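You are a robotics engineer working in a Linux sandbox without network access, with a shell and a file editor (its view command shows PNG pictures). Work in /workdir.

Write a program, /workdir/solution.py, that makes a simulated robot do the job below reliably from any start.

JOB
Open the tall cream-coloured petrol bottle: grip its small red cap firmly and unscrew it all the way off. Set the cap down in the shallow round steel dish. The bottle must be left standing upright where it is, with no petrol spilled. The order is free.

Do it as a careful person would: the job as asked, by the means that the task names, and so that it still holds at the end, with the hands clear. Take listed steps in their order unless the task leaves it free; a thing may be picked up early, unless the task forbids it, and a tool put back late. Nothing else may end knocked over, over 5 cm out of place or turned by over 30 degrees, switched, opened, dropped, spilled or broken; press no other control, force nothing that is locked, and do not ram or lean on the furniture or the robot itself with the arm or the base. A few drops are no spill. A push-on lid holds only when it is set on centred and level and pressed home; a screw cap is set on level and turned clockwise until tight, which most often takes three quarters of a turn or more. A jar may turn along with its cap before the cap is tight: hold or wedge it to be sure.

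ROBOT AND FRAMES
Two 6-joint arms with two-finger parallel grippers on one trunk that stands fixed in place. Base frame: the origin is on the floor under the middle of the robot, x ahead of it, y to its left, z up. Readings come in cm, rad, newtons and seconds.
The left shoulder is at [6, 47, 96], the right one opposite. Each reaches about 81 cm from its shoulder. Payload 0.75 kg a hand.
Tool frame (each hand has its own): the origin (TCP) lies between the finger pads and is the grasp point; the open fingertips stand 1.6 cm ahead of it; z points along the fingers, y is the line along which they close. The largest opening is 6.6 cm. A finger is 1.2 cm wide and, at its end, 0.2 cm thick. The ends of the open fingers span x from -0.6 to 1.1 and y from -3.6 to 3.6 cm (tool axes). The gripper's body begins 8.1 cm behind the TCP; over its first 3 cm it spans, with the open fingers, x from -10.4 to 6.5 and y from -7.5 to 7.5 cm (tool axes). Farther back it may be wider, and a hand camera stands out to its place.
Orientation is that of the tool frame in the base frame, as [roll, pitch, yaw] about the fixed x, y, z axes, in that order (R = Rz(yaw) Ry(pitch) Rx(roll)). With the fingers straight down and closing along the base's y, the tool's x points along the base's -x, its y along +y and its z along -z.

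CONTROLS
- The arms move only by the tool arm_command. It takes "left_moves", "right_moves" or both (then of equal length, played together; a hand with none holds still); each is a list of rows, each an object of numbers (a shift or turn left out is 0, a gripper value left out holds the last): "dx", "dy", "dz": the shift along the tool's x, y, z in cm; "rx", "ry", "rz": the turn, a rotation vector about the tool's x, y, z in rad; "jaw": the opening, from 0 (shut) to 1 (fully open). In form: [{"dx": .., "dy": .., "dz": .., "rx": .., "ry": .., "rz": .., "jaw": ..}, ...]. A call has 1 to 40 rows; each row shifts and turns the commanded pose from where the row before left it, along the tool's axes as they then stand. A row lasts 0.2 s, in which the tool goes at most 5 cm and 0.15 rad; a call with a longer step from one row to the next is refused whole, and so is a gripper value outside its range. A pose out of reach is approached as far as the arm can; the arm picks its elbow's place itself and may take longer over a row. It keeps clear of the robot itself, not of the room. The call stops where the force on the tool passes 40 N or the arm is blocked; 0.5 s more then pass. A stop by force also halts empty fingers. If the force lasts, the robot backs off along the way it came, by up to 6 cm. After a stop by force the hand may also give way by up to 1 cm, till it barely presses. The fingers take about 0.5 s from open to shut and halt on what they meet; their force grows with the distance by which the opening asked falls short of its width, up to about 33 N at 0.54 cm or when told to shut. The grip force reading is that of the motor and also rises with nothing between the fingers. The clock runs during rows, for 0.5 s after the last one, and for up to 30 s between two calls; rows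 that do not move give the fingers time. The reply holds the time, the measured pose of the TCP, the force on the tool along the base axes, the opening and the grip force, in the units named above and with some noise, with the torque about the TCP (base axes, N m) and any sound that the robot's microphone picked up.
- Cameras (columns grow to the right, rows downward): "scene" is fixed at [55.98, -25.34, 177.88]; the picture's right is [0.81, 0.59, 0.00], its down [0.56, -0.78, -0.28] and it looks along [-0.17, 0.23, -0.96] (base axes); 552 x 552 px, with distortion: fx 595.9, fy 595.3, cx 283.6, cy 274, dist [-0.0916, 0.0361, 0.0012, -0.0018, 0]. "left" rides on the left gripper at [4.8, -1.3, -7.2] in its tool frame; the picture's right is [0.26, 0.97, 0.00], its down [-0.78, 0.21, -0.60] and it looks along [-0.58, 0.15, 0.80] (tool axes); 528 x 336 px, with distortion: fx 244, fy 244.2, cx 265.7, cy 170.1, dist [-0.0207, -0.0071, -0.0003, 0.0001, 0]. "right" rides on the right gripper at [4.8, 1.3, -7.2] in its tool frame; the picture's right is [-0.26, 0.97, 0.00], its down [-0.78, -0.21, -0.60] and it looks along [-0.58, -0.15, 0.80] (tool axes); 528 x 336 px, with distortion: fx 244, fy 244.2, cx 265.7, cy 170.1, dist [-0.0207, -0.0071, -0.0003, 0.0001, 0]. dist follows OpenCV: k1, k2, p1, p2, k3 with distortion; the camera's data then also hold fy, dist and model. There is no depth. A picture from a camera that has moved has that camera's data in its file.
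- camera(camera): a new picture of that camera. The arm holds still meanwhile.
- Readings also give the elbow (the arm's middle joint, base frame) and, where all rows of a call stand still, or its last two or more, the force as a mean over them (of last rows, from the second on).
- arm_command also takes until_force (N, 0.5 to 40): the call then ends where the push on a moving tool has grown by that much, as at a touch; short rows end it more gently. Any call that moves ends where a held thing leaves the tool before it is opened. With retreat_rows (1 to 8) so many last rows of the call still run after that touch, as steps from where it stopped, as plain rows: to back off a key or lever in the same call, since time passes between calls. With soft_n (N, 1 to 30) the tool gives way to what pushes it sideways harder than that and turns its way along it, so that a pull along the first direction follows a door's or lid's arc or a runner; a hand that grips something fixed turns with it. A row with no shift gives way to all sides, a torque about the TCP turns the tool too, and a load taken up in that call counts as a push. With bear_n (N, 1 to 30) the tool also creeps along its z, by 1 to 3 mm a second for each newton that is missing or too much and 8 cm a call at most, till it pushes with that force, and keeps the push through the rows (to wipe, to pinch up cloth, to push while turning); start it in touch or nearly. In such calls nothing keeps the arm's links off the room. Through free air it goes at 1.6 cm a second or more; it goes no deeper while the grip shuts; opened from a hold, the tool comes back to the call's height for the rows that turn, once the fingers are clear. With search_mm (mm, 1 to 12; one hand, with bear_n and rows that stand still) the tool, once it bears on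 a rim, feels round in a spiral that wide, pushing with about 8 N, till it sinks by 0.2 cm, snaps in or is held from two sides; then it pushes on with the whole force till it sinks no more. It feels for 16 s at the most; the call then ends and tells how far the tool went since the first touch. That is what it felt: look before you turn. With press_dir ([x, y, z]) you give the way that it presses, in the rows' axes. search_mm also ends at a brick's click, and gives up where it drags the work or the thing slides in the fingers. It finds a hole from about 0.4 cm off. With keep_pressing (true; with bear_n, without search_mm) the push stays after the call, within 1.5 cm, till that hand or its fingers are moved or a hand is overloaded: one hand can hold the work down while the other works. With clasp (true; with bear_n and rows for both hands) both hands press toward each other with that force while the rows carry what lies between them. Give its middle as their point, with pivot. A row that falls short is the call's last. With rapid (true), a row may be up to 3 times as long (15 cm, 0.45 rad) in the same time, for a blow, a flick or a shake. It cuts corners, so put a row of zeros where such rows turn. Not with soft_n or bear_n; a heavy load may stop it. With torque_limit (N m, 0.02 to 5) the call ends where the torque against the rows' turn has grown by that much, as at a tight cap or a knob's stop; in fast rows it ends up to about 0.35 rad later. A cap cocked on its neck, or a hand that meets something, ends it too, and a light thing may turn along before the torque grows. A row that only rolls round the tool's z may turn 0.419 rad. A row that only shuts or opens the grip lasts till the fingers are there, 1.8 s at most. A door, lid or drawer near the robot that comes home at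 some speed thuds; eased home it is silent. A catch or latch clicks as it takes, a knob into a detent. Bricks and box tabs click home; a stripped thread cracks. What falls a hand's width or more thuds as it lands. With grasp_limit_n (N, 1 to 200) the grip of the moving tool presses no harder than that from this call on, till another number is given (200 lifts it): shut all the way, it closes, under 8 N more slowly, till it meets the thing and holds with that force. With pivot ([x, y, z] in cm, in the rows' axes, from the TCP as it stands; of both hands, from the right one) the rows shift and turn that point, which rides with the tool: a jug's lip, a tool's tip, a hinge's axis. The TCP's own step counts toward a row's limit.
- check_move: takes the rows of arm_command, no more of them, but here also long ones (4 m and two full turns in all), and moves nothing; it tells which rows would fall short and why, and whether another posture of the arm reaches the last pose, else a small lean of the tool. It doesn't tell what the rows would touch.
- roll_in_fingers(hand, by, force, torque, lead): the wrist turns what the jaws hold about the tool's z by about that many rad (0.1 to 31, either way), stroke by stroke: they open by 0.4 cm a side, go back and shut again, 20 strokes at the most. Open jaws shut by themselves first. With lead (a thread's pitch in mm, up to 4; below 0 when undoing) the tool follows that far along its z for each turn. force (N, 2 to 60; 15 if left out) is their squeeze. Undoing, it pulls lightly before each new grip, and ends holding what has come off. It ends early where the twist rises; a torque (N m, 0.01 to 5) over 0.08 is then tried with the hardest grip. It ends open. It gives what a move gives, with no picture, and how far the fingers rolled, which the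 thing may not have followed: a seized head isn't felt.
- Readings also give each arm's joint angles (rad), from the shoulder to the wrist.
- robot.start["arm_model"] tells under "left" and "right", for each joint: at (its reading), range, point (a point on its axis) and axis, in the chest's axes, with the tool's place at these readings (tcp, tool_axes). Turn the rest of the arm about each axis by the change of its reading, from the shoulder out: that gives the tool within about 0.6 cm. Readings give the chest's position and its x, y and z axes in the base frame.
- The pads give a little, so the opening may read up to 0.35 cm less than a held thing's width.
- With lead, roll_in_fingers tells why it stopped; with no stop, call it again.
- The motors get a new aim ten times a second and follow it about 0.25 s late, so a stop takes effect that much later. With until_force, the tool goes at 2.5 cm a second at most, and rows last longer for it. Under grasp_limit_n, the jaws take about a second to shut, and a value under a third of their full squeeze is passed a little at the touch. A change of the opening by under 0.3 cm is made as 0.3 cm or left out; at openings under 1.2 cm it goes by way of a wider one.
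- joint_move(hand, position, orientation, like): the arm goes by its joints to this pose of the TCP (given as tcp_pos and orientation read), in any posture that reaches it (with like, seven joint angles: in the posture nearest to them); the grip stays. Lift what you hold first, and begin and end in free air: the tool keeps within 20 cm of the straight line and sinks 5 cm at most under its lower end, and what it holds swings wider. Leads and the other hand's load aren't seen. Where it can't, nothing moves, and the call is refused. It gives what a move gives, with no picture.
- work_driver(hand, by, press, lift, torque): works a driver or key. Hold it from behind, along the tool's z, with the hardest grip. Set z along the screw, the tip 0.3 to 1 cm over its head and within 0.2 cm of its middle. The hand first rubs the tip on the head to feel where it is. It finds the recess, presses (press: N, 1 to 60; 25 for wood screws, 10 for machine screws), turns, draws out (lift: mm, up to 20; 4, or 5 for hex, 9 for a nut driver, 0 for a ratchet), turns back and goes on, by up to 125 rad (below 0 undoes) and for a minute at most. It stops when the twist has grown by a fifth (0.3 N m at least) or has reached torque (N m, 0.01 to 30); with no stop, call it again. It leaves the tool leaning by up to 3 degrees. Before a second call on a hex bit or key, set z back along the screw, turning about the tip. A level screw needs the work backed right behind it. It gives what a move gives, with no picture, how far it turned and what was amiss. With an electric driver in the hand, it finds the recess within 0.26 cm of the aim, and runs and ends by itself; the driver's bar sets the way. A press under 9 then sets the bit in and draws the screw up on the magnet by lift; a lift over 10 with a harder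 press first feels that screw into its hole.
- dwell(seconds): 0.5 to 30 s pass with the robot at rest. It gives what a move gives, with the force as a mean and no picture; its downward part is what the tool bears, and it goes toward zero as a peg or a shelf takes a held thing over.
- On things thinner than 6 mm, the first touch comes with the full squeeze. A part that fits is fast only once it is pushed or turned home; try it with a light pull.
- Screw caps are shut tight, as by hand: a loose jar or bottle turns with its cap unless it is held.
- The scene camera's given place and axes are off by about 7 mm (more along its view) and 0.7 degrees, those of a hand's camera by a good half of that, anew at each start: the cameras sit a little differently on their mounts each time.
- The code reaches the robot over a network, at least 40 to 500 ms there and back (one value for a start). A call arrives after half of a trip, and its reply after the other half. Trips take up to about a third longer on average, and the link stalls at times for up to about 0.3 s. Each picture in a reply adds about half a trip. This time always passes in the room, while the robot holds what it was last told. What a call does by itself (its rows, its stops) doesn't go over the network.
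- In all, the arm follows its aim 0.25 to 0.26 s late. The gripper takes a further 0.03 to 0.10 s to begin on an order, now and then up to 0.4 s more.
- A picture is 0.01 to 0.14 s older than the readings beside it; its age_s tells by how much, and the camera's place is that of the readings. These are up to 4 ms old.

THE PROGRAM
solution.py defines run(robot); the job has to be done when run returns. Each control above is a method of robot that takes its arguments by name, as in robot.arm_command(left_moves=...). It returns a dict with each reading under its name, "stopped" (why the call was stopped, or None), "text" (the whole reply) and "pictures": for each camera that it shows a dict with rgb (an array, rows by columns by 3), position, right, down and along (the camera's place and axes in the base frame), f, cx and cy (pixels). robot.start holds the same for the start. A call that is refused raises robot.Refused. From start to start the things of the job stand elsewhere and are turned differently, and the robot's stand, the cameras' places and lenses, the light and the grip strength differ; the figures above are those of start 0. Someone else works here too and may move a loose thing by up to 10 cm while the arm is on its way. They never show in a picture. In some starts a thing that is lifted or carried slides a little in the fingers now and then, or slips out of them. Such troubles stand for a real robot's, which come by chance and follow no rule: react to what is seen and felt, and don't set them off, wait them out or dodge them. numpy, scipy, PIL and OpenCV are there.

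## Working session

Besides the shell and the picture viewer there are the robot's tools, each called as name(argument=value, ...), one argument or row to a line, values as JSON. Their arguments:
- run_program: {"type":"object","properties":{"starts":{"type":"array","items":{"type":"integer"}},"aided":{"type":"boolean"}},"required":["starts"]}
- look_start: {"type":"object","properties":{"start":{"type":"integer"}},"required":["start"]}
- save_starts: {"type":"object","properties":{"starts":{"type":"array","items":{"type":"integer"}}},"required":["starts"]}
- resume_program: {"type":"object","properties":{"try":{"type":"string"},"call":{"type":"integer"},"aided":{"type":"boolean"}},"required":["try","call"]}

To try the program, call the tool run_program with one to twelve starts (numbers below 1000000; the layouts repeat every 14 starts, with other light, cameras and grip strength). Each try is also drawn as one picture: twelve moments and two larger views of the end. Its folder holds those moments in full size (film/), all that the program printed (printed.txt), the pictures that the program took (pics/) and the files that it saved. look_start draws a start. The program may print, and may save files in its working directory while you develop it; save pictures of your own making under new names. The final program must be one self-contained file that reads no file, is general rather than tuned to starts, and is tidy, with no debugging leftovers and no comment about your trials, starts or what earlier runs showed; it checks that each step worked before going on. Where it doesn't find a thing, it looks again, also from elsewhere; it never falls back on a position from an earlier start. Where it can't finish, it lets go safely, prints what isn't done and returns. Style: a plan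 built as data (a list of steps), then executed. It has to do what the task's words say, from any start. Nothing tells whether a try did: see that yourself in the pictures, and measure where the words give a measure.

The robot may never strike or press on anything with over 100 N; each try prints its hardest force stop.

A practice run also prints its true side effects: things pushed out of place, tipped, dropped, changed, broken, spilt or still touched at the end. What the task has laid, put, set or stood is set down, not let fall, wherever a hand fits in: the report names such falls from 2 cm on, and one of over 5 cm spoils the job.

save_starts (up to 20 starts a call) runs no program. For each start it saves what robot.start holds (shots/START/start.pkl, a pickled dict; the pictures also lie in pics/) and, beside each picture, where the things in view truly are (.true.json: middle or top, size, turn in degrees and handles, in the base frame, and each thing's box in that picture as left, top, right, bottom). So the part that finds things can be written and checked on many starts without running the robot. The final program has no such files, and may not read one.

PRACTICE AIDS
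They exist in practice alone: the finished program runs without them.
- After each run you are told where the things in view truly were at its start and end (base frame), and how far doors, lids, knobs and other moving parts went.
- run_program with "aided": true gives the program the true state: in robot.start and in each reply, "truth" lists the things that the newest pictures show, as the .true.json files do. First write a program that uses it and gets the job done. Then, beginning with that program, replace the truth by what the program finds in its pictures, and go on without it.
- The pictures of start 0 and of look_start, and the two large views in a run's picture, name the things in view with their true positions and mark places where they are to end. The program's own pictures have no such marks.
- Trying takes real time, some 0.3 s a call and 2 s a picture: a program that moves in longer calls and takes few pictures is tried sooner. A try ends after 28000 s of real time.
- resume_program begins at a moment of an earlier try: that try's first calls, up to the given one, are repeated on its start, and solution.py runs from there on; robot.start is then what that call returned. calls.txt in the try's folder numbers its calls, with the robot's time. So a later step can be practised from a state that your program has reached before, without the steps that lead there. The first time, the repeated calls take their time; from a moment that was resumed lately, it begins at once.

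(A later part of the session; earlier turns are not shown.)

```bash
cd /workdir && wc -l dev/main.py dev/rec.py && cat dev/main.py
```

```text
  748 dev/main.py
   31 dev/rec.py
  779 total
"""Unscrew the red cap of the petrol bottle and set it down in the steel dish.

The left hand holds the bottle by its conical shoulder. The right hand takes the
cap from the side and swings round the bottle's axis, stroke by stroke, until a
light pull lifts the cap off. The scene camera finds things roughly; each hand
steers the last centimetres by its own camera. Lengths are in cm, angles in rad.
"""
from collections import namedtuple
from itertools import product

import cv2
import numpy as np
from numpy.linalg import norm
from scipy import ndimage
from scipy.spatial.transform import Rotation

UP = np.array([0.0, 0.0, 1.0])
DEG = np.pi / 180

# The things of the job.
BENCH_Z = 78.0
BENCH_AREA = ((26, -65), (78, 55))
CAP_Z = BENCH_Z + 24.3
CAP_R, CAP_H = 1.7, 1.6
COLLAR_H = 0.22
COLLAR_DROP = 1.2               # from the middle of the tight cap to the red collar under it
BOTTLE_PROFILE = ((BENCH_Z + 16.5, BENCH_Z + 22.5), (4.1, 1.7))     # heights, radii
DISH_FLOOR_R, DISH_FLOOR_H = 6.25, 0.3
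DISH_RIM_R, DISH_RIM_H = 7.3, 4.2

# The hands.
FULL_GAP = 6.6
PINCH = np.array([0.4, 0.0, 0.2])       # where a held cap sits, in the tool frame
HOLD_BELOW_CAP = 4.1
HOLD_PITCH = -8 * DEG
PULL = 1.8
FINGER_OUTLINE = np.array([[1.73, 1.83, -2.5], [1.06, -0.11, 1.3], [0.07, -0.12, 1.3], [-1.63, 0.33, -3.5]])
HAND_BOXES = (((-2, 2), (-4, 4), (-4, 0)), ((-3, 6.5), (-6, 6), (-8, -6)), ((-10.4, 6.5), (-7.5, 7.5), (-11, -8)),
              ((-15, 0), (-3.5, 3.5), (-16, -9)), ((-5, 5), (-5, 5), (-24, -11)))
HAND_POINTS = np.array([p for box in HAND_BOXES for p in product(*(np.linspace(*span, 5) for span in box))])

Pose = namedtuple("Pose", "p R")
CapFit = namedtuple("CapFit", "centre drop quality strength")
Stroke = namedtuple("Stroke", "pitch first last")
Step = namedtuple("Step", "name action tries")


class Trouble(Exception):
    """A step did not work."""


# ---------------------------------------------------------------- geometry

def unit(v):
    return v / norm(v, axis=-1, keepdims=True)


def level(heading):
    return np.array([np.cos(heading), np.sin(heading), 0.0])


def bearing(v):
    return np.arctan2(v[1], v[0])


def turn(vector):
    return Rotation.from_rotvec(vector).as_matrix()


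def turn_of(R):
    return Rotation.from_matrix(R).as_rotvec()


def hand_axes(heading, pitch, camera_up=False):
    """Tool axes for fingers that point along heading, dip by pitch and close in the level."""
    z = level(heading) * np.cos(pitch) - UP * np.sin(pitch)
    y = level(heading + (-np.pi / 2 if camera_up else np.pi / 2))
    return np.column_stack([np.cross(y, z), y, z])


def pinch_pose(point, heading, pitch):
    R = hand_axes(heading, pitch)
    return Pose(point - R @ PINCH, R)


def shifted(pose, by):
    return Pose(pose.p + by, pose.R)


def bottle_clearance(pose, bottle):
    points = pose.p + HAND_POINTS @ pose.R.T
    beside = norm(points[:, :2] - bottle[:2], axis=1) - np.interp(points[:, 2], *BOTTLE_PROFILE)
    return np.maximum(beside, points[:, 2] - CAP_Z - CAP_H / 2).min()


def dish_clearance(pose, dish):
    points = pose.p + HAND_POINTS @ pose.R.T
    beside = abs(norm(points[:, :2] - dish[:2], axis=1) - (DISH_FLOOR_R + DISH_RIM_R) / 2) - 0.7
    return np.maximum(beside, points[:, 2] - BENCH_Z - DISH_RIM_H).min()


# ---------------------------------------------------------------- pictures

class View:
    """A picture with its camera's data."""

    def __init__(self, picture):
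        self.rgb = np.asarray(picture["rgb"], np.float32)
        self.pos = np.array(picture["position"], float)
        self.R = Rotation.from_matrix(np.column_stack([picture[k] for k in ("right", "down", "along")])).as_matrix()
        self.K = np.array([[picture["f"], 0, picture["cx"]], [0, picture.get("fy", picture["f"]), picture["cy"]], [0, 0, 1.0]])
        self.dist = np.array(picture.get("dist", np.zeros(5)), float)
        r, g, b = np.moveaxis(cv2.GaussianBlur(self.rgb, (0, 0), 0.6), 2, 0)
        self.red_excess = np.maximum(r - g - 1.2 * np.maximum(g - b, 0), 0)
        self.red = self.red_excess / (r + g + b + 40)
        self.light = np.log(self.rgb.mean(2) + 15)

    def pixel(self, points):
        c = (points - self.pos) @ self.R
        x, y = (c[..., i] / np.maximum(c[..., 2], 1e-3) for i in (0, 1))
        k1, k2, p1, p2, k3 = self.dist
        r2 = np.minimum(x * x + y * y, 3)
        g = 1 + r2 * (k1 + r2 * (k2 + r2 * k3))
        u = x * g + 2 * p1 * x * y + p2 * (r2 + 2 * x * x)
        v = y * g + p1 * (r2 + 2 * y * y) + 2 * p2 * x * y
        return np.stack([u * self.K[0, 0] + self.K[0, 2], v * self.K[1, 1] + self.K[1, 2]], -1)

    def ray(self, pixel):
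        x, y = cv2.undistortPoints(np.array(pixel, float).reshape(1, 1, 2), self.K, self.dist).ravel()
        return unit(self.R @ [x, y, 1])

    def cream(self):
        r, g, b = np.moveaxis(cv2.GaussianBlur(self.rgb, (0, 0), 1) + 8, 2, 0)
        return ramp(r / g, 1.25, 1.17) * ramp(g / b, 0.98, 1.04) * ramp(g, 45, 70)


def ramp(value, zero, one):
    return np.clip((value - zero) / (one - zero), 0, 1)


def sample(image, pixels):
    return ndimage.map_coordinates(image, [pixels[..., 1], pixels[..., 0]], order=1, cval=np.nan)


def fall(image, pixels, normals, reach):
    """By how much the image falls across each pixel, along its normal."""
    return np.nan_to_num(sample(image, pixels - reach * normals) - sample(image, pixels + reach * normals))


def edge_normals(view, points, tangents):
    pixels = view.pixel(points)
    along = unit(view.pixel(points + 0.01 * tangents) - pixels)
    return pixels, np.column_stack([along[:, 1], -along[:, 0]])


def finger_offset(views):
    """How far from their places the open fingers appear in (view, pose) pairs, in tool axes, and how well."""
    points, tangents = [], []
    for side in (1, -1):
        corners = (FINGER_OUTLINE + [0, FULL_GAP / 2, 0]) * [1, side, 1]
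        for a, b, count in zip(corners, corners[1:], (20, 8, 20)):
            points.append(a + np.linspace(0.1, 0.9, count)[:, None] * (b - a))
            tangents.append(np.tile(side * (b - a), (count, 1)))
    points, tangents = np.concatenate(points), np.concatenate(tangents)
    offset, best = np.zeros(3), 0.0
    for span, count, blur in ((1.3, 21, 1.5), (0.24, 9, 0.8), (0.08, 9, 0.6)):
        shifts = offset + np.array(list(product(np.linspace(-span, span, count), repeat=3)))
        score = np.zeros(len(shifts))
        for view, pose in views:
            pixels, normals = edge_normals(view, pose.p + (points + offset) @ pose.R.T, tangents @ pose.R.T)
            normals *= np.sign(normals[24] @ (pixels[72] - pixels[24]))
            moved = view.pixel(pose.p + (points + shifts[:, None]) @ pose.R.T)
            bright = cv2.GaussianBlur(view.rgb.max(2), (0, 0), blur)
            rise = -fall(bright, moved, normals, 1.6 * blur) / (np.nan_to_num(sample(bright, pixels + 12 * normals), nan=255) + 40)
            score += np.tanh(3 * rise).mean(1) / len(views)
        offset, best = shifts[score.argmax()], score.max()
    return offset, best


def front_arc(view, centre, angles):
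    """Points round the cap's upright axis, at angles from the side that faces the camera."""
    facing = bearing(view.pos - centre) + np.asarray(angles)
    return CAP_R * np.column_stack([np.cos(facing), np.sin(facing), np.zeros(len(facing))])


def cap_edges(view, centre, drop, lean=np.eye(3)):
    """Edge points of the cap and, last, of the collar: offsets, pixels and the way in which the red ends."""
    limb = np.arccos(min(CAP_R / norm((view.pos - centre)[:2]), 0.99))
    near = np.linspace(-0.8, 0.8, 24) * limb
    far = np.pi + np.linspace(-0.8, 0.8, 24) * (np.pi - limb)
    edges = []
    for angle in (limb, -limb):
        out = front_arc(view, centre, np.full(14, angle))
        edges.append((out + np.outer(np.linspace(-0.65, 0.65, 14), UP), np.tile(UP, (14, 1)), out))
    arcs = [(far, CAP_H / 2, 1)] if view.pos[2] > centre[2] + CAP_H / 2 else []
    arcs += [(near, CAP_H / 2, 1), (near, -CAP_H / 2, -1), (near, COLLAR_H / 2 - drop, 1), (near, -COLLAR_H / 2 - drop, -1)]
    for angles, height, way in arcs:
        edges.append((front_arc(view, centre, angles) + height * UP, front_arc(view, centre, angles + np.pi / 2),
                      np.tile(way * UP, (24, 1))))
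    points, tangents, outward = (np.concatenate(part) @ lean.T for part in zip(*edges))
    pixels, normals = edge_normals(view, centre + points, tangents)
    normals *= np.sign(((view.pixel(centre + points + 0.01 * outward) - pixels) * normals).sum(1))[:, None]
    return points, pixels, normals


def fit_cap(view, guess, drop):
    """Lay the outline of cap and collar on the picture, starting within a centimetre of the guess's ray."""
    rows, columns = view.red.shape
    down, across = np.gradient(cv2.GaussianBlur(view.red, (0, 0), 0.8))
    span = int(min(30, 0.8 * view.K[0, 0] / max((guess - view.pos) @ view.R[:, 2], 1)))
    shifts = np.array(list(product(range(-span, span + 1), repeat=2)))[:, None]
    found = []
    for scale, tried in product(np.exp(np.linspace(-0.25, 0.25, 15)), (drop, drop + 0.15)):
        centre = view.pos + (guess - view.pos) * scale
        _, pixels, normals = cap_edges(view, centre, tried)
        u, v = np.moveaxis(np.round(pixels).astype(int) + shifts, 2, 0)
        inside = (u >= 0) & (u < columns) & (v >= 0) & (v < rows)
        slope = across[v * inside, u * inside] * normals[:, 0] + down[v * inside, u * inside] * normals[:, 1]
        score = -(slope.clip(-0.06, 0.06) * inside).sum(1)
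        ray = view.ray(view.pixel(centre) + shifts[score.argmax(), 0])
        found.append((score.max(), view.pos + ray * norm(centre - view.pos), tried))
    strength, centre, drop = max(found, key=lambda entry: entry[0])

    sight, roll = unit(centre - view.pos), 0.0
    for width in (2.4, 2.0, 1.6, 1.6):
        points, pixels, normals = cap_edges(view, centre, drop, turn(sight * roll))
        steps = np.arange(-width, width + 0.01, 0.2)
        falls = fall(view.red_excess, pixels[:, None] + steps[:, None] * normals[:, None], normals[:, None], 0.8)
        miss = steps[(falls * (1 - 0.3 * (steps / width) ** 2)).argmax(1)]
        contrast = fall(view.red, pixels + miss[:, None] * normals, normals, 1.5)
        on_collar = (np.arange(len(points)) >= len(points) - 48)[:, None]
        J = np.column_stack([((view.pixel(centre + points + 0.01 * way) - pixels) * normals).sum(1) / 0.01
                             for way in (*np.eye(3), -UP * on_collar, np.cross(sight, points))])
        change = np.zeros(5)
        for _ in range(6):
            weight = ramp(contrast, 0, 0.1) / (1 + ((miss - J @ change) / 0.6) ** 2)
            change = np.linalg.solve(J.T @ (weight[:, None] * J) + np.diag([1, 1, 1, 10, 300]), J.T @ (weight * miss))
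        centre, drop, roll = centre + change[:3], drop + change[3], roll + change[4]
    return CapFit(centre, drop, np.mean((abs(miss - J @ change) < 1) & (contrast > 0.04)), strength)


def red_blobs(view, threshold):
    """For each red patch: where a cap would be that looks so large."""
    mask = cv2.morphologyEx((view.red > threshold).astype(np.uint8), cv2.MORPH_OPEN, np.ones((7, 7), np.uint8))
    _, _, stats, middles = cv2.connectedComponentsWithStats(mask)
    for area, middle in zip(stats[1:, cv2.CC_STAT_AREA], middles[1:]):
        ray = view.ray(middle)
        outline = cap_edges(view, view.pos + 20 * ray, COLLAR_DROP)[1][:-48].astype(np.float32)
        yield view.pos + 20 * ray * np.sqrt(cv2.contourArea(cv2.convexHull(outline)) / area)


def find_cap_near(view, guess, within, drop=COLLAR_DROP):
    """The cap on the bottle in a close picture, or None."""
    seeds = []
    for seed in [s for threshold in (0.25, 0.15, 0.35) for s in red_blobs(view, threshold)] + [guess]:
        if norm(seed - guess) < within + 2 and abs(seed[2] - CAP_Z) < 4 and all(norm(seed - s) > 0.8 for s in seeds):
            seeds.append(seed)
    fits = [fit_cap(view, seed, drop) for seed in seeds]
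    fits = [f for f in fits if f.quality > 0.55 and f.strength > 3.5 and norm(f.centre - guess) < within]
    return max(fits, key=lambda f: f.strength, default=None)


def bare_neck(view, centre):
    """How much bare neck shows between the held cap and the collar; None if the cap is not seen."""
    depths = np.arange(0, 3.6, 0.04)
    points = centre + front_arc(view, centre, np.linspace(-0.4, 0.4, 9)) - depths[:, None, None] * UP
    red = np.median(np.nan_to_num(sample(view.red, view.pixel(points))), axis=1)
    on_cap = np.median(red[depths < 0.4])
    if on_cap < 0.12:
        return None
    bare = red < 0.5 * on_cap
    first = bare.argmax()
    if not bare[first] or depths[first] > CAP_H / 2 + 0.5:
        return 0.0
    return 0.04 * np.append(bare[first:], False).argmin()


class Overhead:
    """Pictures redrawn as seen from straight above, in level planes."""

    def __init__(self, view, area, per_cm):
        self.view, self.per_cm = view, per_cm
        self.x, self.y = np.meshgrid(*(np.arange(low, high, 1 / per_cm) for low, high in zip(*area)))

    def plane(self, image, z):
        pixels = self.view.pixel(np.dstack([self.x, self.y, np.full(self.x.shape, z)])).astype(np.float32)
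        return cv2.remap(image, pixels[..., 0], pixels[..., 1], cv2.INTER_LINEAR, borderValue=np.nan)

    def ring_mean(self, plane, inner, outer, weight=np.ones_like):
        reach = np.arange(-int(outer * self.per_cm), int(outer * self.per_cm) + 1) / self.per_cm
        x, y = np.meshgrid(reach, reach)
        ring = (np.hypot(x, y) >= inner) & (np.hypot(x, y) <= outer)
        kernel = (ring * weight(np.arctan2(y, x)) / ring.sum()).astype(np.float32)
        return cv2.filter2D(np.nan_to_num(plane).astype(np.float32), -1, kernel, borderType=cv2.BORDER_CONSTANT)

    def circle(self, plane, radius, faint):
        """How well the edges run round each place at this radius, from -1 to 1."""
        gy, gx = np.gradient(cv2.GaussianBlur(plane, (0, 0), 0.8) * self.per_cm)
        power = gx * gx + gy * gy + faint ** 2
        band = (radius - 0.32, radius + 0.32)
        return (self.ring_mean((gx * gx - gy * gy) / power, *band, lambda a: np.cos(2 * a))
                + self.ring_mean(2 * gx * gy / power, *band, lambda a: np.sin(2 * a)))

    def red_disc(self, z):
        red = self.plane(self.view.red, z)
        tinted = ramp(red, 0.01, 0.07)
        return ((self.ring_mean(tinted, 0, 1.2) + 2 * self.ring_mean(tinted, 1.2, 1.8)) / 3
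                * (1 - self.ring_mean(tinted, 2.5, 3.3)) * self.circle(red, CAP_R, 0.05).clip(0))

    def best(self, score, z):
        i = np.unravel_index(score.argmax(), score.shape)
        return np.array([self.x[i], self.y[i], z]), float(score[i])


def around(point, reach):
    return point[:2] - reach, point[:2] + reach


def find_bottle(view):
    """The most likely place of a red cap over a cream shoulder, and its score."""
    top = Overhead(view, BENCH_AREA, 5)
< truncated lines 326-415 >
...the stretched elbow and the straight wrist."""
        _, upper, fore, roll, bend, twist = self.joints(pose)
        return (elbow < upper - fore < 2.7 and upper > self.lowest_lift + 0.03
                and 0.2 < bend < 2.1 and max(abs(roll), abs(twist)) < 2.7)

    def follow(self, poses, gap=None):
        """Command these poses, one a row. Returns why the arm stopped, or None."""
        for first in range(0, len(poses), 40):
            rows = []
            for pose in poses[first:first + 40]:
                change = np.concatenate([self.aim.R.T @ (pose.p - self.aim.p), turn_of(self.aim.R.T @ pose.R)])
                rows.append(dict(zip(("dx", "dy", "dz", "rx", "ry", "rz"), map(float, change))))
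                if gap is not None:
                    rows[-1]["jaw"] = float(gap / FULL_GAP)
                self.aim = pose
            stopped = self.job.note(self.job.robot.arm_command(**{self.side + "_moves": rows}))["stopped"]
            if stopped:
                self.aim = self.pose
                return stopped
        return None

    def line_to(self, goal, step=1.5):
        swing = turn_of(goal.R @ self.aim.R.T)
        count = int(max(norm(goal.p - self.aim.p) / step, norm(swing) / 0.07)) + 1
        return [Pose(self.aim.p + t * (goal.p - self.aim.p), turn(t * swing) @ self.aim.R) for t in np.arange(1, count + 1) / count]

    def sweep(self, start, goal):
        """The poses on the way by the joints."""
        a, b = self.joints(start), self.joints(goal)
        count = int(abs(b - a).max() / 0.1) + 1
        while True:
            poses = [start] + [self.pose_at(a + t * (b - a)) for t in np.arange(1, count + 1) / count]
            if count > 200 or all(norm(q.p - p.p) < 3 and norm(turn_of(p.R.T @ q.R)) < 0.12 for p, q in zip(poses, poses[1:])):
                return poses[1:]
            count += count // 4 + 1

    def run(self, poses):
        stopped = self.follow(poses + poses[-1:])
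        if stopped:
            raise Trouble(f"the {self.side} arm stopped: {stopped}")

    def move(self, goal, step=1.5):
        self.run(self.line_to(goal, step))

    def settle(self, goal, within=0.15):
        """Move in a line, and make up for the soft joints' lag until the hand reads the goal."""
        self.move(goal, 1.0)
        for _ in range(3):
            miss = goal.p - self.pose.p
            if norm(miss) < within or norm(self.aim.p + miss - goal.p) > 1.6:
                break
            self.move(shifted(self.aim, miss))

    def set_gap(self, gap):
        self.follow([self.aim] * 3, gap)

    def look(self):
        view = self.job.look(self.side)
        view.pos = view.pos - self.pose.R @ self.camera_offset
        return view

    def calibrate(self):
        """Find where the camera really sits, from where it sees the open fingers."""
        self.finger_views.append((self.job.look(self.side), self.pose))
        self.camera_offset, score = finger_offset(self.finger_views)
        if score < 0.25:
            raise Trouble(f"the {self.side} camera does not make out its fingers")

    def lower_to_touch(self, expected_z):
        """Go down until the hand no longer follows, then take the pressure off."""
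        self.move(shifted(self.aim, UP * min(-0.6, expected_z + 2 - self.pose.p[2])), 0.7)
        free_lag = self.pose.p[2] - self.aim.p[2]
        while self.pose.p[2] > expected_z - 2.5:
            if self.follow([shifted(self.aim, -0.35 * UP)] * 2):
                return
            lag = self.pose.p[2] - self.aim.p[2]
            free_lag = min(free_lag, lag)
            if lag > free_lag + 0.7:
                self.move(Pose(self.pose.p, self.aim.R))
                return
        raise Trouble("nothing was felt under the hand")


# ---------------------------------------------------------------- the job

class Job:
    def __init__(self, robot):
        self.robot, self.reading = robot, robot.start
        self.left, self.right = Arm(self, "left"), Arm(self, "right")
        self.bottle = self.dish = None
        self.hold_heading = None
        self.drop = COLLAR_DROP
        self.carrier = None

    def note(self, reply):
        if "left_tcp_pos" in reply:
            self.reading = reply
        return reply

    def look(self, camera):
        return View(self.note(self.robot.camera(camera=camera))["pictures"][camera])

    def clearance(self, pose):
        room = [10.0]
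        if self.bottle is not None:
            room.append(bottle_clearance(pose, self.bottle))
        if self.dish is not None:
            room.append(dish_clearance(pose, self.dish) + 2)
        return min(room)

    def travel(self, arm, goal):
        """Go by the joints, over a detour where the direct way passes close to the bottle or the dish."""
        def raised(pose):
            return shifted(pose, UP * max(0, CAP_Z + 8 - pose.p[2]))

        def drawn_back(pose):
            return shifted(pose, 8 * unit((arm.shoulder - pose.p) * [1, 1, 0]) + 4 * UP)

        start, ways = arm.aim, []
        enough = min(4, self.clearance(start), self.clearance(goal)) - 0.3
        for vias in ([], [drawn_back(start)], [drawn_back(goal)], [raised(start)], [raised(goal)],
                     [drawn_back(start), drawn_back(goal)], [raised(drawn_back(start)), raised(drawn_back(goal))], [arm.rest]):
            if all(arm.reaches(via, 15 * DEG) for via in vias):
                stops = [start] + vias + [goal]
                poses = [pose for a, b in zip(stops, stops[1:]) for pose in arm.sweep(a, b)]
                ways.append((min(enough, *map(self.clearance, poses)), poses))
                if ways[-1][0] >= enough:
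                    break
        arm.run(max(ways, key=lambda way: way[0])[1])

    # Finding things

    def clear_view(self):
        for arm in (self.left, self.right):
            arm.move(arm.rest, 3)
            arm.calibrate()

    def find_things(self):
        view = self.look("scene")
        (bottle, bottle_score), (dish, dish_score) = find_bottle(view), find_dish(view)
        print("scene", bottle, bottle_score, dish, dish_score)
        if bottle_score < 0.15 or dish_score < 0.35:
            raise Trouble("not found")
        self.bottle, self.dish = bottle, dish

    def see_cap(self, arm, guess, within):
        fit = find_cap_near(arm.look(), guess, within, self.drop)
        print("  cap", arm.side, fit and (fit.centre, arm.pose.R.T @ (fit.centre - arm.pose.p), np.array(fit[1:])))
        if fit is None:
            raise Trouble(f"the {arm.side} camera does not see the cap")
        self.drop = max(COLLAR_DROP, min(fit.drop, 2.2))
        return fit.centre

    # Holding the bottle

    def hold_pose(self, cap, back=0.0, above=0.0):
        return Pose(cap + (above - HOLD_BELOW_CAP) * UP - back * level(self.hold_heading),
                    hand_axes(self.hold_heading, HOLD_PITCH, camera_up=True))

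    def hold_bottle(self):
        arm = self.left
        for self.hold_heading in np.arange(-90, -50, 5) * DEG:
            if arm.reaches(self.hold_pose(self.bottle), 35 * DEG):
                break
        self.travel(arm, self.hold_pose(self.bottle, 13, 7))
        cap = self.see_cap(arm, self.bottle, 13)
        for back, above in ((9, 1.8), (5, 1.8), (2.5, 1.5), (0, 1.2)):
            arm.settle(self.hold_pose(cap, back, above), 0.15 + back / 15)
            cap = self.see_cap(arm, cap, 2.5)
        arm.settle(self.hold_pose(cap))
        arm.set_gap(0)
        print("  hold gap", arm.gap)
        if not 3.4 < arm.gap < 6.2:
            raise Trouble("the fingers missed the bottle's shoulder")
        self.bottle = np.array([cap[0], cap[1], CAP_Z])

    def release_bottle(self):
        arm = self.left
        arm.move(Pose(arm.pose.p, arm.aim.R))
        arm.set_gap(FULL_GAP)
        arm.move(shifted(arm.aim, 1.5 * UP - level(self.hold_heading)), 0.5)
        arm.move(shifted(arm.aim, 4 * UP - 11 * level(self.hold_heading)))
        self.travel(arm, arm.rest)

    # Unscrewing

    def plan_stroke(self, cap):
        """The pitch and the run of headings that turn the cap farthest in one grip."""
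        arm, options = self.right, []
        headings = arm.heading_to(cap) + np.arange(-34, 35, 2) * DEG
        for elbow in (25 * DEG, 15 * DEG):
            for pitch in np.arange(35, -1, -5) * DEG:
                first = None
                for heading in headings:
                    fits = heading > self.hold_heading + 100 * DEG and all(
                        arm.reaches(pinch_pose(cap + rise * UP, heading, pitch), elbow) for rise in (0, PULL))
                    first = (heading if first is None else first) if fits else None
                    if fits and heading - first > 9 * DEG:
                        options.append(Stroke(pitch, first, heading))
            if options:
                return max(options, key=lambda s: s.last - s.first + 0.4 * s.pitch + 0.01 * s.last)
        raise Trouble("the cap is out of the right arm's reach")

    def swing(self, pitch, start, goal, step):
        """The poses from one (cap, heading) to another, with the cap between the pads."""
        count = int(abs(goal[1] - start[1]) / step) + 2
        return [pinch_pose(start[0] + t * (goal[0] - start[0]), start[1] + t * (goal[1] - start[1]), pitch)
                for t in np.arange(1, count + 1) / count]

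    def centre_on_cap(self, cap, heading, pitch):
        arm = self.right
        for _ in range(4):
            cap = self.see_cap(arm, cap, 2.5)
            miss = arm.pose.R.T @ (cap - arm.pinch)
            if (abs(miss) < [0.25, 0.2, 0.35]).all():
                break
            arm.move(Pose(arm.aim.p + cap - arm.pinch, hand_axes(heading, pitch)), 0.5)
        return cap

    def unscrew_cap(self):
        arm = self.right
        stroke = self.plan_stroke(self.bottle)
        pose = pinch_pose(self.bottle, (stroke.first + stroke.last) / 2, stroke.pitch)
        self.travel(arm, shifted(pose, -10 * pose.R[:, 2]))
        cap = self.see_cap(arm, self.bottle, 4)
        pitch, first, last = self.plan_stroke(cap)
        print("  stroke", np.degrees([pitch, first, last]), norm((cap - arm.shoulder)[:2]))
        pose = pinch_pose(cap, last, pitch)
        self.travel(arm, shifted(pose, -5 * pose.R[:, 2]))
        cap = self.see_cap(arm, cap, 2.5)
        arm.settle(pinch_pose(cap, last, pitch), 0.3)
        at_last = at_first = self.centre_on_cap(cap, last, pitch)
        turned = 0.0
        while turned < 8 * np.pi:
            arm.run(self.swing(pitch, (at_last, last), (at_first, first), 5 * DEG))
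            at_first = self.centre_on_cap(at_first, first, pitch)
            bare_before = self.drop - (CAP_H + COLLAR_H) / 2
            arm.set_gap(0)
            if not self.holds_cap(arm):
                raise Trouble("the fingers missed the cap")
            arm.run(self.swing(pitch, (at_first, first), (at_last, last), 3 * DEG))
            turned += last - first
            arm.move(shifted(arm.aim, PULL * UP), 0.4)
            bare = bare_neck(arm.look(), arm.pinch)
            print("  turned", np.degrees(turned), "bare", bare_before, bare, "rise", arm.pinch - at_last, arm.gap)
            if bare is not None and bare > bare_before + 0.7:
                self.carrier = arm
                return
            arm.move(pinch_pose(at_last, last, pitch), 0.6)
            arm.set_gap(5.6)
            at_last = self.see_cap(arm, at_last, 2.5)
        raise Trouble("the cap does not come off")

    def holds_cap(self, arm):
        return 1.0 < arm.gap < 4.0

    def lift_cap(self):
        arm = self.right
        side = arm.aim.R[:, 1]
        arm.move(Pose(arm.aim.p + 2.2 * UP, turn(-6 * DEG * side) @ arm.aim.R), 0.5)
        arm.move(shifted(arm.aim, UP - 8 * np.cross(side, UP)), 1.0)
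        if not self.holds_cap(arm):
            raise Trouble("the cap was lost")

    # Setting the cap down

    def plan_reach_down(self, arm, spots):
        """The best (spot, heading, pitch) for reaching down to one of these spots, or None."""
        options = []
        for (rank, spot), aside, pitch in product(enumerate(spots), np.arange(-60, 61, 10) * DEG, np.arange(45, 86, 5) * DEG):
            heading = arm.heading_to(spot) + aside
            poses = [pinch_pose(spot + rise * UP, heading, pitch) for rise in (0, 7)]
            if all(arm.reaches(pose) for pose in poses):
                bottle = min(bottle_clearance(pose, self.bottle) for pose in poses)
                dish = dish_clearance(poses[0], self.dish)
                if bottle > 1 and dish > 0.3:
                    worth = min(bottle, 5) + 2 * min(dish, 1.8) - abs(aside) - 3 * abs(pitch - 62 * DEG) - 0.6 * (rank > 0)
                    options.append((worth, spot, heading, pitch))
        return max(options, key=lambda option: option[0])[1:] if options else None

    def dish_spots(self):
        middle = self.dish + 1.5 * UP
        return [middle] + [middle + 2 * level(angle) for angle in np.arange(6) * np.pi / 3]

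    def place_cap(self):
        arm = self.carrier
        dish, score = find_dish(self.look("scene"))
        print("  dish scene", dish, score)
        if score > 0.35:
            self.dish = dish
        for back, above in ((9, 13), (3, 8)):
            spot, heading, pitch = self.plan_reach_down(arm, self.dish_spots())
            print("  place", spot, np.degrees([heading, pitch]))
            self.travel(arm, pinch_pose(spot + above * UP - back * level(heading), heading, pitch))
            dish, score = find_dish(arm.look(), around(self.dish, 13), (-1, 0, 1))
            print("  dish hand", dish, score)
            if score > 0.3:
                self.dish = dish
        spot, heading, pitch = self.plan_reach_down(arm, self.dish_spots())
        arm.move(pinch_pose(spot + 6 * UP, heading, pitch))
        arm.look()
        arm.lower_to_touch(pinch_pose(spot, heading, pitch).p[2])
        print("  touch", arm.pinch - spot)
        arm.look()
        arm.set_gap(5)
        arm.move(shifted(arm.aim, 7 * UP), 1.0)
        arm.look()
        arm.move(shifted(arm.aim, 5 * UP - 6 * level(heading)))
        arm.look()
        self.carrier = None

    def finish(self):
        self.travel(self.right, self.right.rest)
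        view = self.look("scene")
        print("  end", find_loose_cap(view, self.bottle), find_dish(view))


PLAN = [
    Step("clear the view", Job.clear_view, 1),
    Step("find the bottle and the dish", Job.find_things, 1),
    Step("hold the bottle", Job.hold_bottle, 1),
    Step("unscrew the cap", Job.unscrew_cap, 1),
    Step("lift the cap away", Job.lift_cap, 1),
    Step("let go of the bottle", Job.release_bottle, 1),
    Step("set the cap down in the dish", Job.place_cap, 1),
    Step("finish", Job.finish, 1),
]


def run(robot):
    job = Job(robot)
    for step in PLAN:
        print(step.name)
        try:
            step.action(job)
        except Trouble as trouble:
            print("NOT DONE", trouble)
            return
```

```bash
cd /workdir && cat dev/rec.py && cat dev/t8.py && ls runs
```

```text
# ---- development recorder
import pickle as _pk, traceback as _tb
_run = run
class _Rec:
    def __init__(s, robot):
        s._r = robot; s.start = robot.start; s.Refused = robot.Refused; s.log = [('start', {}, robot.start)]; s.n = 0; s.prev = {}
    def __getattr__(s, name):
        def call(**kw):
            rep = getattr(s._r, name)(**kw); s.n += 1
            s.log.append((name, kw, {k: v for k, v in rep.items() if k != 'pictures' or name == 'camera'}))
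            if name == 'arm_command':
                h = 'left' if 'left_moves' in kw else 'right'
                extra = [l for l in rep['text'].split('\n') if not l.startswith(('left_', 'right_', 'clock', 'chest', 'right joints', 'left joints'))]
                print(f"      #{s.n} t={rep['clock']} {h[0]} n={len(kw[h+'_moves'])} p={rep[h+'_tcp_pos']} F={norm(rep[h+'_force']):.0f} gap={rep[h+'_finger_gap']}", rep['stopped'] or '', *extra)
            elif name == 'camera':
                t = {x['name'][:3]: (x['centre'], x.get('yaw'), x.get('tilt')) for x in rep.get('truth', []) if x['name'] in ('lid', 'petrol bottle', 'screw dish')}
                ch = {k: v for k, v in t.items() if s.prev.get(k) != v}; s.prev.update(t)
                print(f"      #{s.n} pic {kw['camera']}", ch or '')
            return rep
        return call
def run(robot):
    np.set_printoptions(precision=2, suppress=True, linewidth=200)
    r = _Rec(robot)
    try:
        _run(r)
    except Exception:
        print(_tb.format_exc())
    finally:
        _pk.dump(r.log, open('log.pkl', 'wb'))
from main import *
import pickle,json,time
np.set_printoptions(precision=2,suppress=True,linewidth=200)
offs=pickle.load(open('offs.pkl','rb'))
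class R: pass
E=[];D=[];B=[]
for i in range(80):
    s=pickle.load(open(f'../shots/{i}/start.pkl','rb'));r=R();r.start=s;j=Job(r)
    t={x['name']:x for x in json.load(open(f'../shots/{i}/pics/000_scene.true.json'))['things']}
    if i<30:
      for a in(j.left,j.right):
        t0=time.time();o,sc=finger_offset(a.finger_views);E.append([i,*(o-offs[i,a.side]),sc,time.time()-t0])
    if i==0:print(j.left.joints(j.left.pose),j.right.joints(j.right.pose),j.left.pose_at(j.left.joints(j.left.pose)),j.left.pose,j.left.lowest_lift,j.left.upper,j.left.fore,j.left.hand)
    v=View(s['pictures']['scene'])
    p,a=find_dish(v);D.append((i,norm(p[:2]-t['screw dish']['centre'][:2]),a))
    p,a=find_bottle(v);B.append((i,norm(p[:2]-t['lid']['centre'][:2]),a,find_loose_cap(v,p)[1]))
    if i<14:
        j.bottle=np.array(t['lid']['centre']);j.dish=np.array([*t['screw dish']['centre'][:2],78.3]);j.hold_heading=-np.pi/2
        t0=time.time();st=j.plan_stroke(j.bottle);sp,h,pi=j.plan_reach_down(j.right,j.dish_spots())
        print(i,round(norm((j.bottle-j.right.shoulder)[:2]),1),np.degrees(st),sp-j.dish,np.degrees([h,pi]),bottle_clearance(pinch_pose(sp,h,pi),j.bottle).round(1),dish_clearance(pinch_pose(sp,h,pi),j.dish).round(1),round(time.time()-t0,1))
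E=np.array(E);print(E.mean(0),E.std(0),abs(E).max(0),E[:,4].min())
for A in(D,B):
    A=np.array(A);print(A[np.argsort(A[:,2])[:4]]);print('max',A.max(0))
002_start0
003_start0
```

```bash
cd /workdir && sed -n 320,420p dev/main.py
```

```text
    """The most likely place of a red cap over a cream shoulder, and its score."""
    top = Overhead(view, BENCH_AREA, 5)
    shoulder = top.ring_mean(top.plane(view.cream(), CAP_Z - 8), 2.5, 3.7)
    return top.best(top.red_disc(CAP_Z + 0.3) * (0.3 + shoulder), CAP_Z)


def find_dish(view, area=BENCH_AREA, rises=(0,)):
    """The most likely place of the dish's floor, by the circles of floor and rim, and its score."""
    top = Overhead(view, (np.array(area[0]) - 8, np.array(area[1]) + 8), 4)
    inside = (top.x >= area[0][0]) & (top.x <= area[1][0]) & (top.y >= area[0][1]) & (top.y <= area[1][1])
    found = []
    for rise in rises:
        floor = top.plane(view.light, BENCH_Z + DISH_FLOOR_H + rise)
        rim = top.plane(view.light, BENCH_Z + DISH_RIM_H + rise)
        seen = (top.ring_mean(np.isfinite(floor), DISH_FLOOR_R - 0.3, DISH_FLOOR_R + 0.3)
                + top.ring_mean(np.isfinite(rim), DISH_RIM_R - 0.3, DISH_RIM_R + 0.3))
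        circles = (top.circle(floor, DISH_FLOOR_R, 0.15) + top.circle(rim, DISH_RIM_R, 0.15)) / np.sqrt(2 * np.maximum(seen, 1))
        bright = top.ring_mean(ramp(floor, 3.9, 4.4) - 1, 0, DISH_FLOOR_R) * 0.5 + 1
        found.append(top.best(circles * bright * inside, BENCH_Z + DISH_FLOOR_H))
    return max(found, key=lambda entry: entry[1])


def find_loose_cap(view, bottle, area=BENCH_AREA):
    """The most likely place of a cap that lies on the bench or in the dish, and its score."""
    top = Overhead(view, area, 5)
    z = BENCH_Z + 1.3
    score = top.red_disc(z)
    for height in np.arange(BENCH_Z, CAP_Z + 1):
        on_axis = np.array([bottle[0], bottle[1], height])
        if height < view.pos[2] - 1:
            behind = view.pos + (on_axis - view.pos) * (view.pos[2] - z) / (view.pos[2] - height)
            score[np.hypot(top.x - behind[0], top.y - behind[1]) < 4.5] = 0
    return top.best(score, z)


# ---------------------------------------------------------------- arms

class Arm:
    """One arm: its kinematics, its moves and its camera."""

    STRAIGHT_HAND = np.array([[0, 0, 1], [0, 1, 0], [-1, 0, 0]], float)

    def __init__(self, job, side):
        self.job, self.side = job, side
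        start = job.robot.start
        model = start["arm_model"][side]
        shoulder, elbow, wrist = (np.array(model["point"][i]) for i in (1, 3, 5))
        self.shoulder = shoulder + start["chest position"]
        self.upper, self.fore, self.hand = norm(elbow - shoulder), norm(wrist - elbow), norm(model["tcp"] - wrist)
        self.lowest_lift = np.arcsin((elbow - shoulder)[2] / self.upper) + model["at"][1] - model["range"][1][1]
        self.rest = Pose(self.shoulder + [24, 0, 20], hand_axes(0, np.pi / 2))
        self.aim = self.pose
        self.camera_offset = np.zeros(3)
        self.finger_views = [(View(start["pictures"][side]), self.pose)]

    @property
    def pose(self):
        reading = self.job.reading
        return Pose(np.array(reading[self.side + "_tcp_pos"], float),
                    Rotation.from_euler("xyz", reading[self.side + "_orientation"]).as_matrix())

    @property
    def gap(self):
        return self.job.reading[self.side + "_finger_gap"]

    @property
    def pinch(self):
        return self.pose.p + self.pose.R @ PINCH

    def heading_to(self, point):
        return bearing(point - self.shoulder)

    def joints(self, pose):
        """Swing, lift of the upper arm and of the forearm, and the wrist's roll, bend and roll."""
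        wrist = pose.p - self.hand * pose.R[:, 2] - self.shoulder
        reach, a, b = norm(wrist), self.upper, self.fore
        rise = np.arcsin(wrist[2] / reach)
        upper = rise + np.arccos(np.clip((a * a + reach * reach - b * b) / (2 * a * reach), -1, 1))
        fore = rise - np.arccos(np.clip((b * b + reach * reach - a * a) / (2 * b * reach), -1, 1))
        M = (turn(UP * bearing(wrist)) @ turn([0, -fore, 0])).T @ pose.R @ self.STRAIGHT_HAND.T
        return np.array([bearing(wrist), upper, fore,
                         np.arctan2(M[1, 0], -M[2, 0]), np.arccos(np.clip(M[0, 0], -1, 1)), np.arctan2(M[0, 1], M[0, 2])])

    def pose_at(self, joints):
        swing, upper, fore, roll, bend, twist = joints
        wrist = (self.shoulder + level(swing) * (self.upper * np.cos(upper) + self.fore * np.cos(fore))
                 + UP * (self.upper * np.sin(upper) + self.fore * np.sin(fore)))
        R = (Rotation.from_euler("ZY", [swing, -fore]) * Rotation.from_euler("XYX", [roll, bend, twist])).as_matrix()
        return Pose(wrist + self.hand * R[:, 0], R @ self.STRAIGHT_HAND)

    def reaches(self, pose, elbow=25 * DEG):
        """Whether the pose lies clear of the joints' limits, the stretched elbow and the straight wrist."""
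        _, upper, fore, roll, bend, twist = self.joints(pose)
        return (elbow < upper - fore < 2.7 and upper > self.lowest_lift + 0.03
                and 0.2 < bend < 2.1 and max(abs(roll), abs(twist)) < 2.7)

    def follow(self, poses, gap=None):
        """Command these poses, one a row. Returns why the arm stopped, or None."""
        for first in range(0, len(poses), 40):
            rows = []
            for pose in poses[first:first + 40]:
```

run_program(
  starts=[0],
  aided=true,
)

```text
start 0: the program ran to its end; ended at 198 s after 112 calls; force stops 0; side effects: none; picture: runs/007_start0/film.png
truly, at the start (base frame, cm): petrol bottle middle [53.7, 0.6, 90.4], turned 119.0 degrees; lid middle [53.7, 0.6, 102.3], turned 119.0 degrees; screw dish middle [51.8, -16.5, 80.1], turned -106.0 degrees
truly, at the end (base frame, cm): petrol bottle middle [53.6, 0.6, 90.4], turned 119.0 degrees; lid middle [62.5, -20.1, 78.8], turned 55.0 degrees; screw dish middle [51.7, -16.5, 80.1], turned -106.0 degrees
truly, parts that move: toolbox hasp turns from 186 (shut) to 0 (open) degrees: -0 at the start, -0 to -0 on the way, -0 at the end
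99] F=31 gap=3.07 
      #80 t=146.3 r n=10 p=[52.21, -6.58, 105.77] F=20 gap=3.07 
let go of the bottle
      #81 t=147.4 l n=2 p=[54.15, 1.19, 99.05] F=15 gap=4.68 
      #82 t=149.8 l n=3 p=[54.15, 1.18, 99.04] F=6 gap=6.58 
      #83 t=151.5 l n=5 p=[54.11, 1.9, 98.44] F=23 gap=6.58 
      #84 t=154.1 l n=9 p=[54.26, 13.0, 102.95] F=22 gap=6.58 
      #85 t=159.8 l n=25 p=[30.16, 47.08, 115.69] F=14 gap=6.58 
set the cap down in the dish
      #86 pic scene {'lid': ([52.7, -7.4, 105.9], 90.0, 7)}
  dish scene [ 52.5  -16.25  78.3 ] 0.2648352086544037
  place [ 52.5  -15.75  79.8 ] [ 3.9 80. ]
      #87 t=165.3 r n=21 p=[44.27, -16.56, 91.98] F=18 gap=3.07 
      #88 pic right {'lid': ([43.5, -16.6, 91.8], 23.0, 46)}
  dish hand [ 63.  -18.5  78.3] 0.31181594729423523
  place [ 63.  -18.5  79.8] [26.57 70.  ]
      #89 t=168.2 r n=8 p=[60.6, -19.74, 88.23] F=21 gap=3.07 
      #90 pic right {'lid': ([60.2, -20.2, 88.2], 43.0, 34)}
  dish hand [ 73.25 -16.25  78.3 ] 0.21105842292308807
      #91 t=170.3 r n=4 p=[63.31, -18.38, 86.22] F=27 gap=3.07 
      #92 pic right {'lid': ([62.9, -18.8, 86.2], 43.0, 34)}
      #93 t=172.7 r n=7 p=[63.49, -18.28, 82.51] F=6 gap=3.07 
      #94 t=173.9 r n=2 p=[63.57, -18.26, 82.18] F=7 gap=3.07 
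      #95 t=175.0 r n=2 p=[63.47, -18.3, 81.69] F=7 gap=3.07 
      #96 t=176.1 r n=2 p=[63.51, -18.27, 81.35] F=7 gap=3.07 
      #97 t=177.2 r n=2 p=[63.54, -18.28, 81.12] F=8 gap=3.07 
      #98 t=178.4 r n=2 p=[63.54, -18.26, 80.78] F=8 gap=3.07 
      #99 t=179.5 r n=2 p=[63.57, -18.24, 80.46] F=6 gap=3.07 
      #100 t=180.6 r n=2 p=[63.58, -18.25, 79.99] F=6 gap=3.07 
      #101 t=181.7 r n=2 p=[63.52, -18.27, 79.74] F=7 gap=3.07 
      #102 t=182.8 r n=2 p=[63.52, -18.29, 79.66] F=10 gap=3.07 
      #103 t=184.0 r n=2 p=[63.59, -18.23, 79.66] F=12 gap=3.07 
      #104 t=185.1 r n=2 p=[63.64, -18.22, 79.79] F=26 gap=3.07 
  touch [ 0.36  0.14 -0.33]
      #105 pic right {'lid': ([63.3, -18.7, 79.8], 43.0, 34)}
      #106 t=187.8 r n=3 p=[63.72, -18.18, 79.87] F=15 gap=4.99 
      #107 t=190.3 r n=9 p=[63.25, -18.4, 83.91] F=7 gap=4.99 
      #108 pic right {'lid': ([62.5, -20.1, 78.8], 55.0, 0), 'scr': ([51.7, -16.5, 80.1], -106.0, 0)}
      #109 t=192.8 r n=7 p=[58.17, -20.95, 89.85] F=24 gap=4.99 
      #110 pic right 
finish
      #111 t=197.4 r n=18 p=[31.0, -47.56, 115.83] F=14 gap=4.99 
      #112 pic scene 
  end (array([ 63.2, -19.4,  79.3]), 0.873028039932251) (array([ 52.5, -16. ,  78.3]), 0.7140147686004639)
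```

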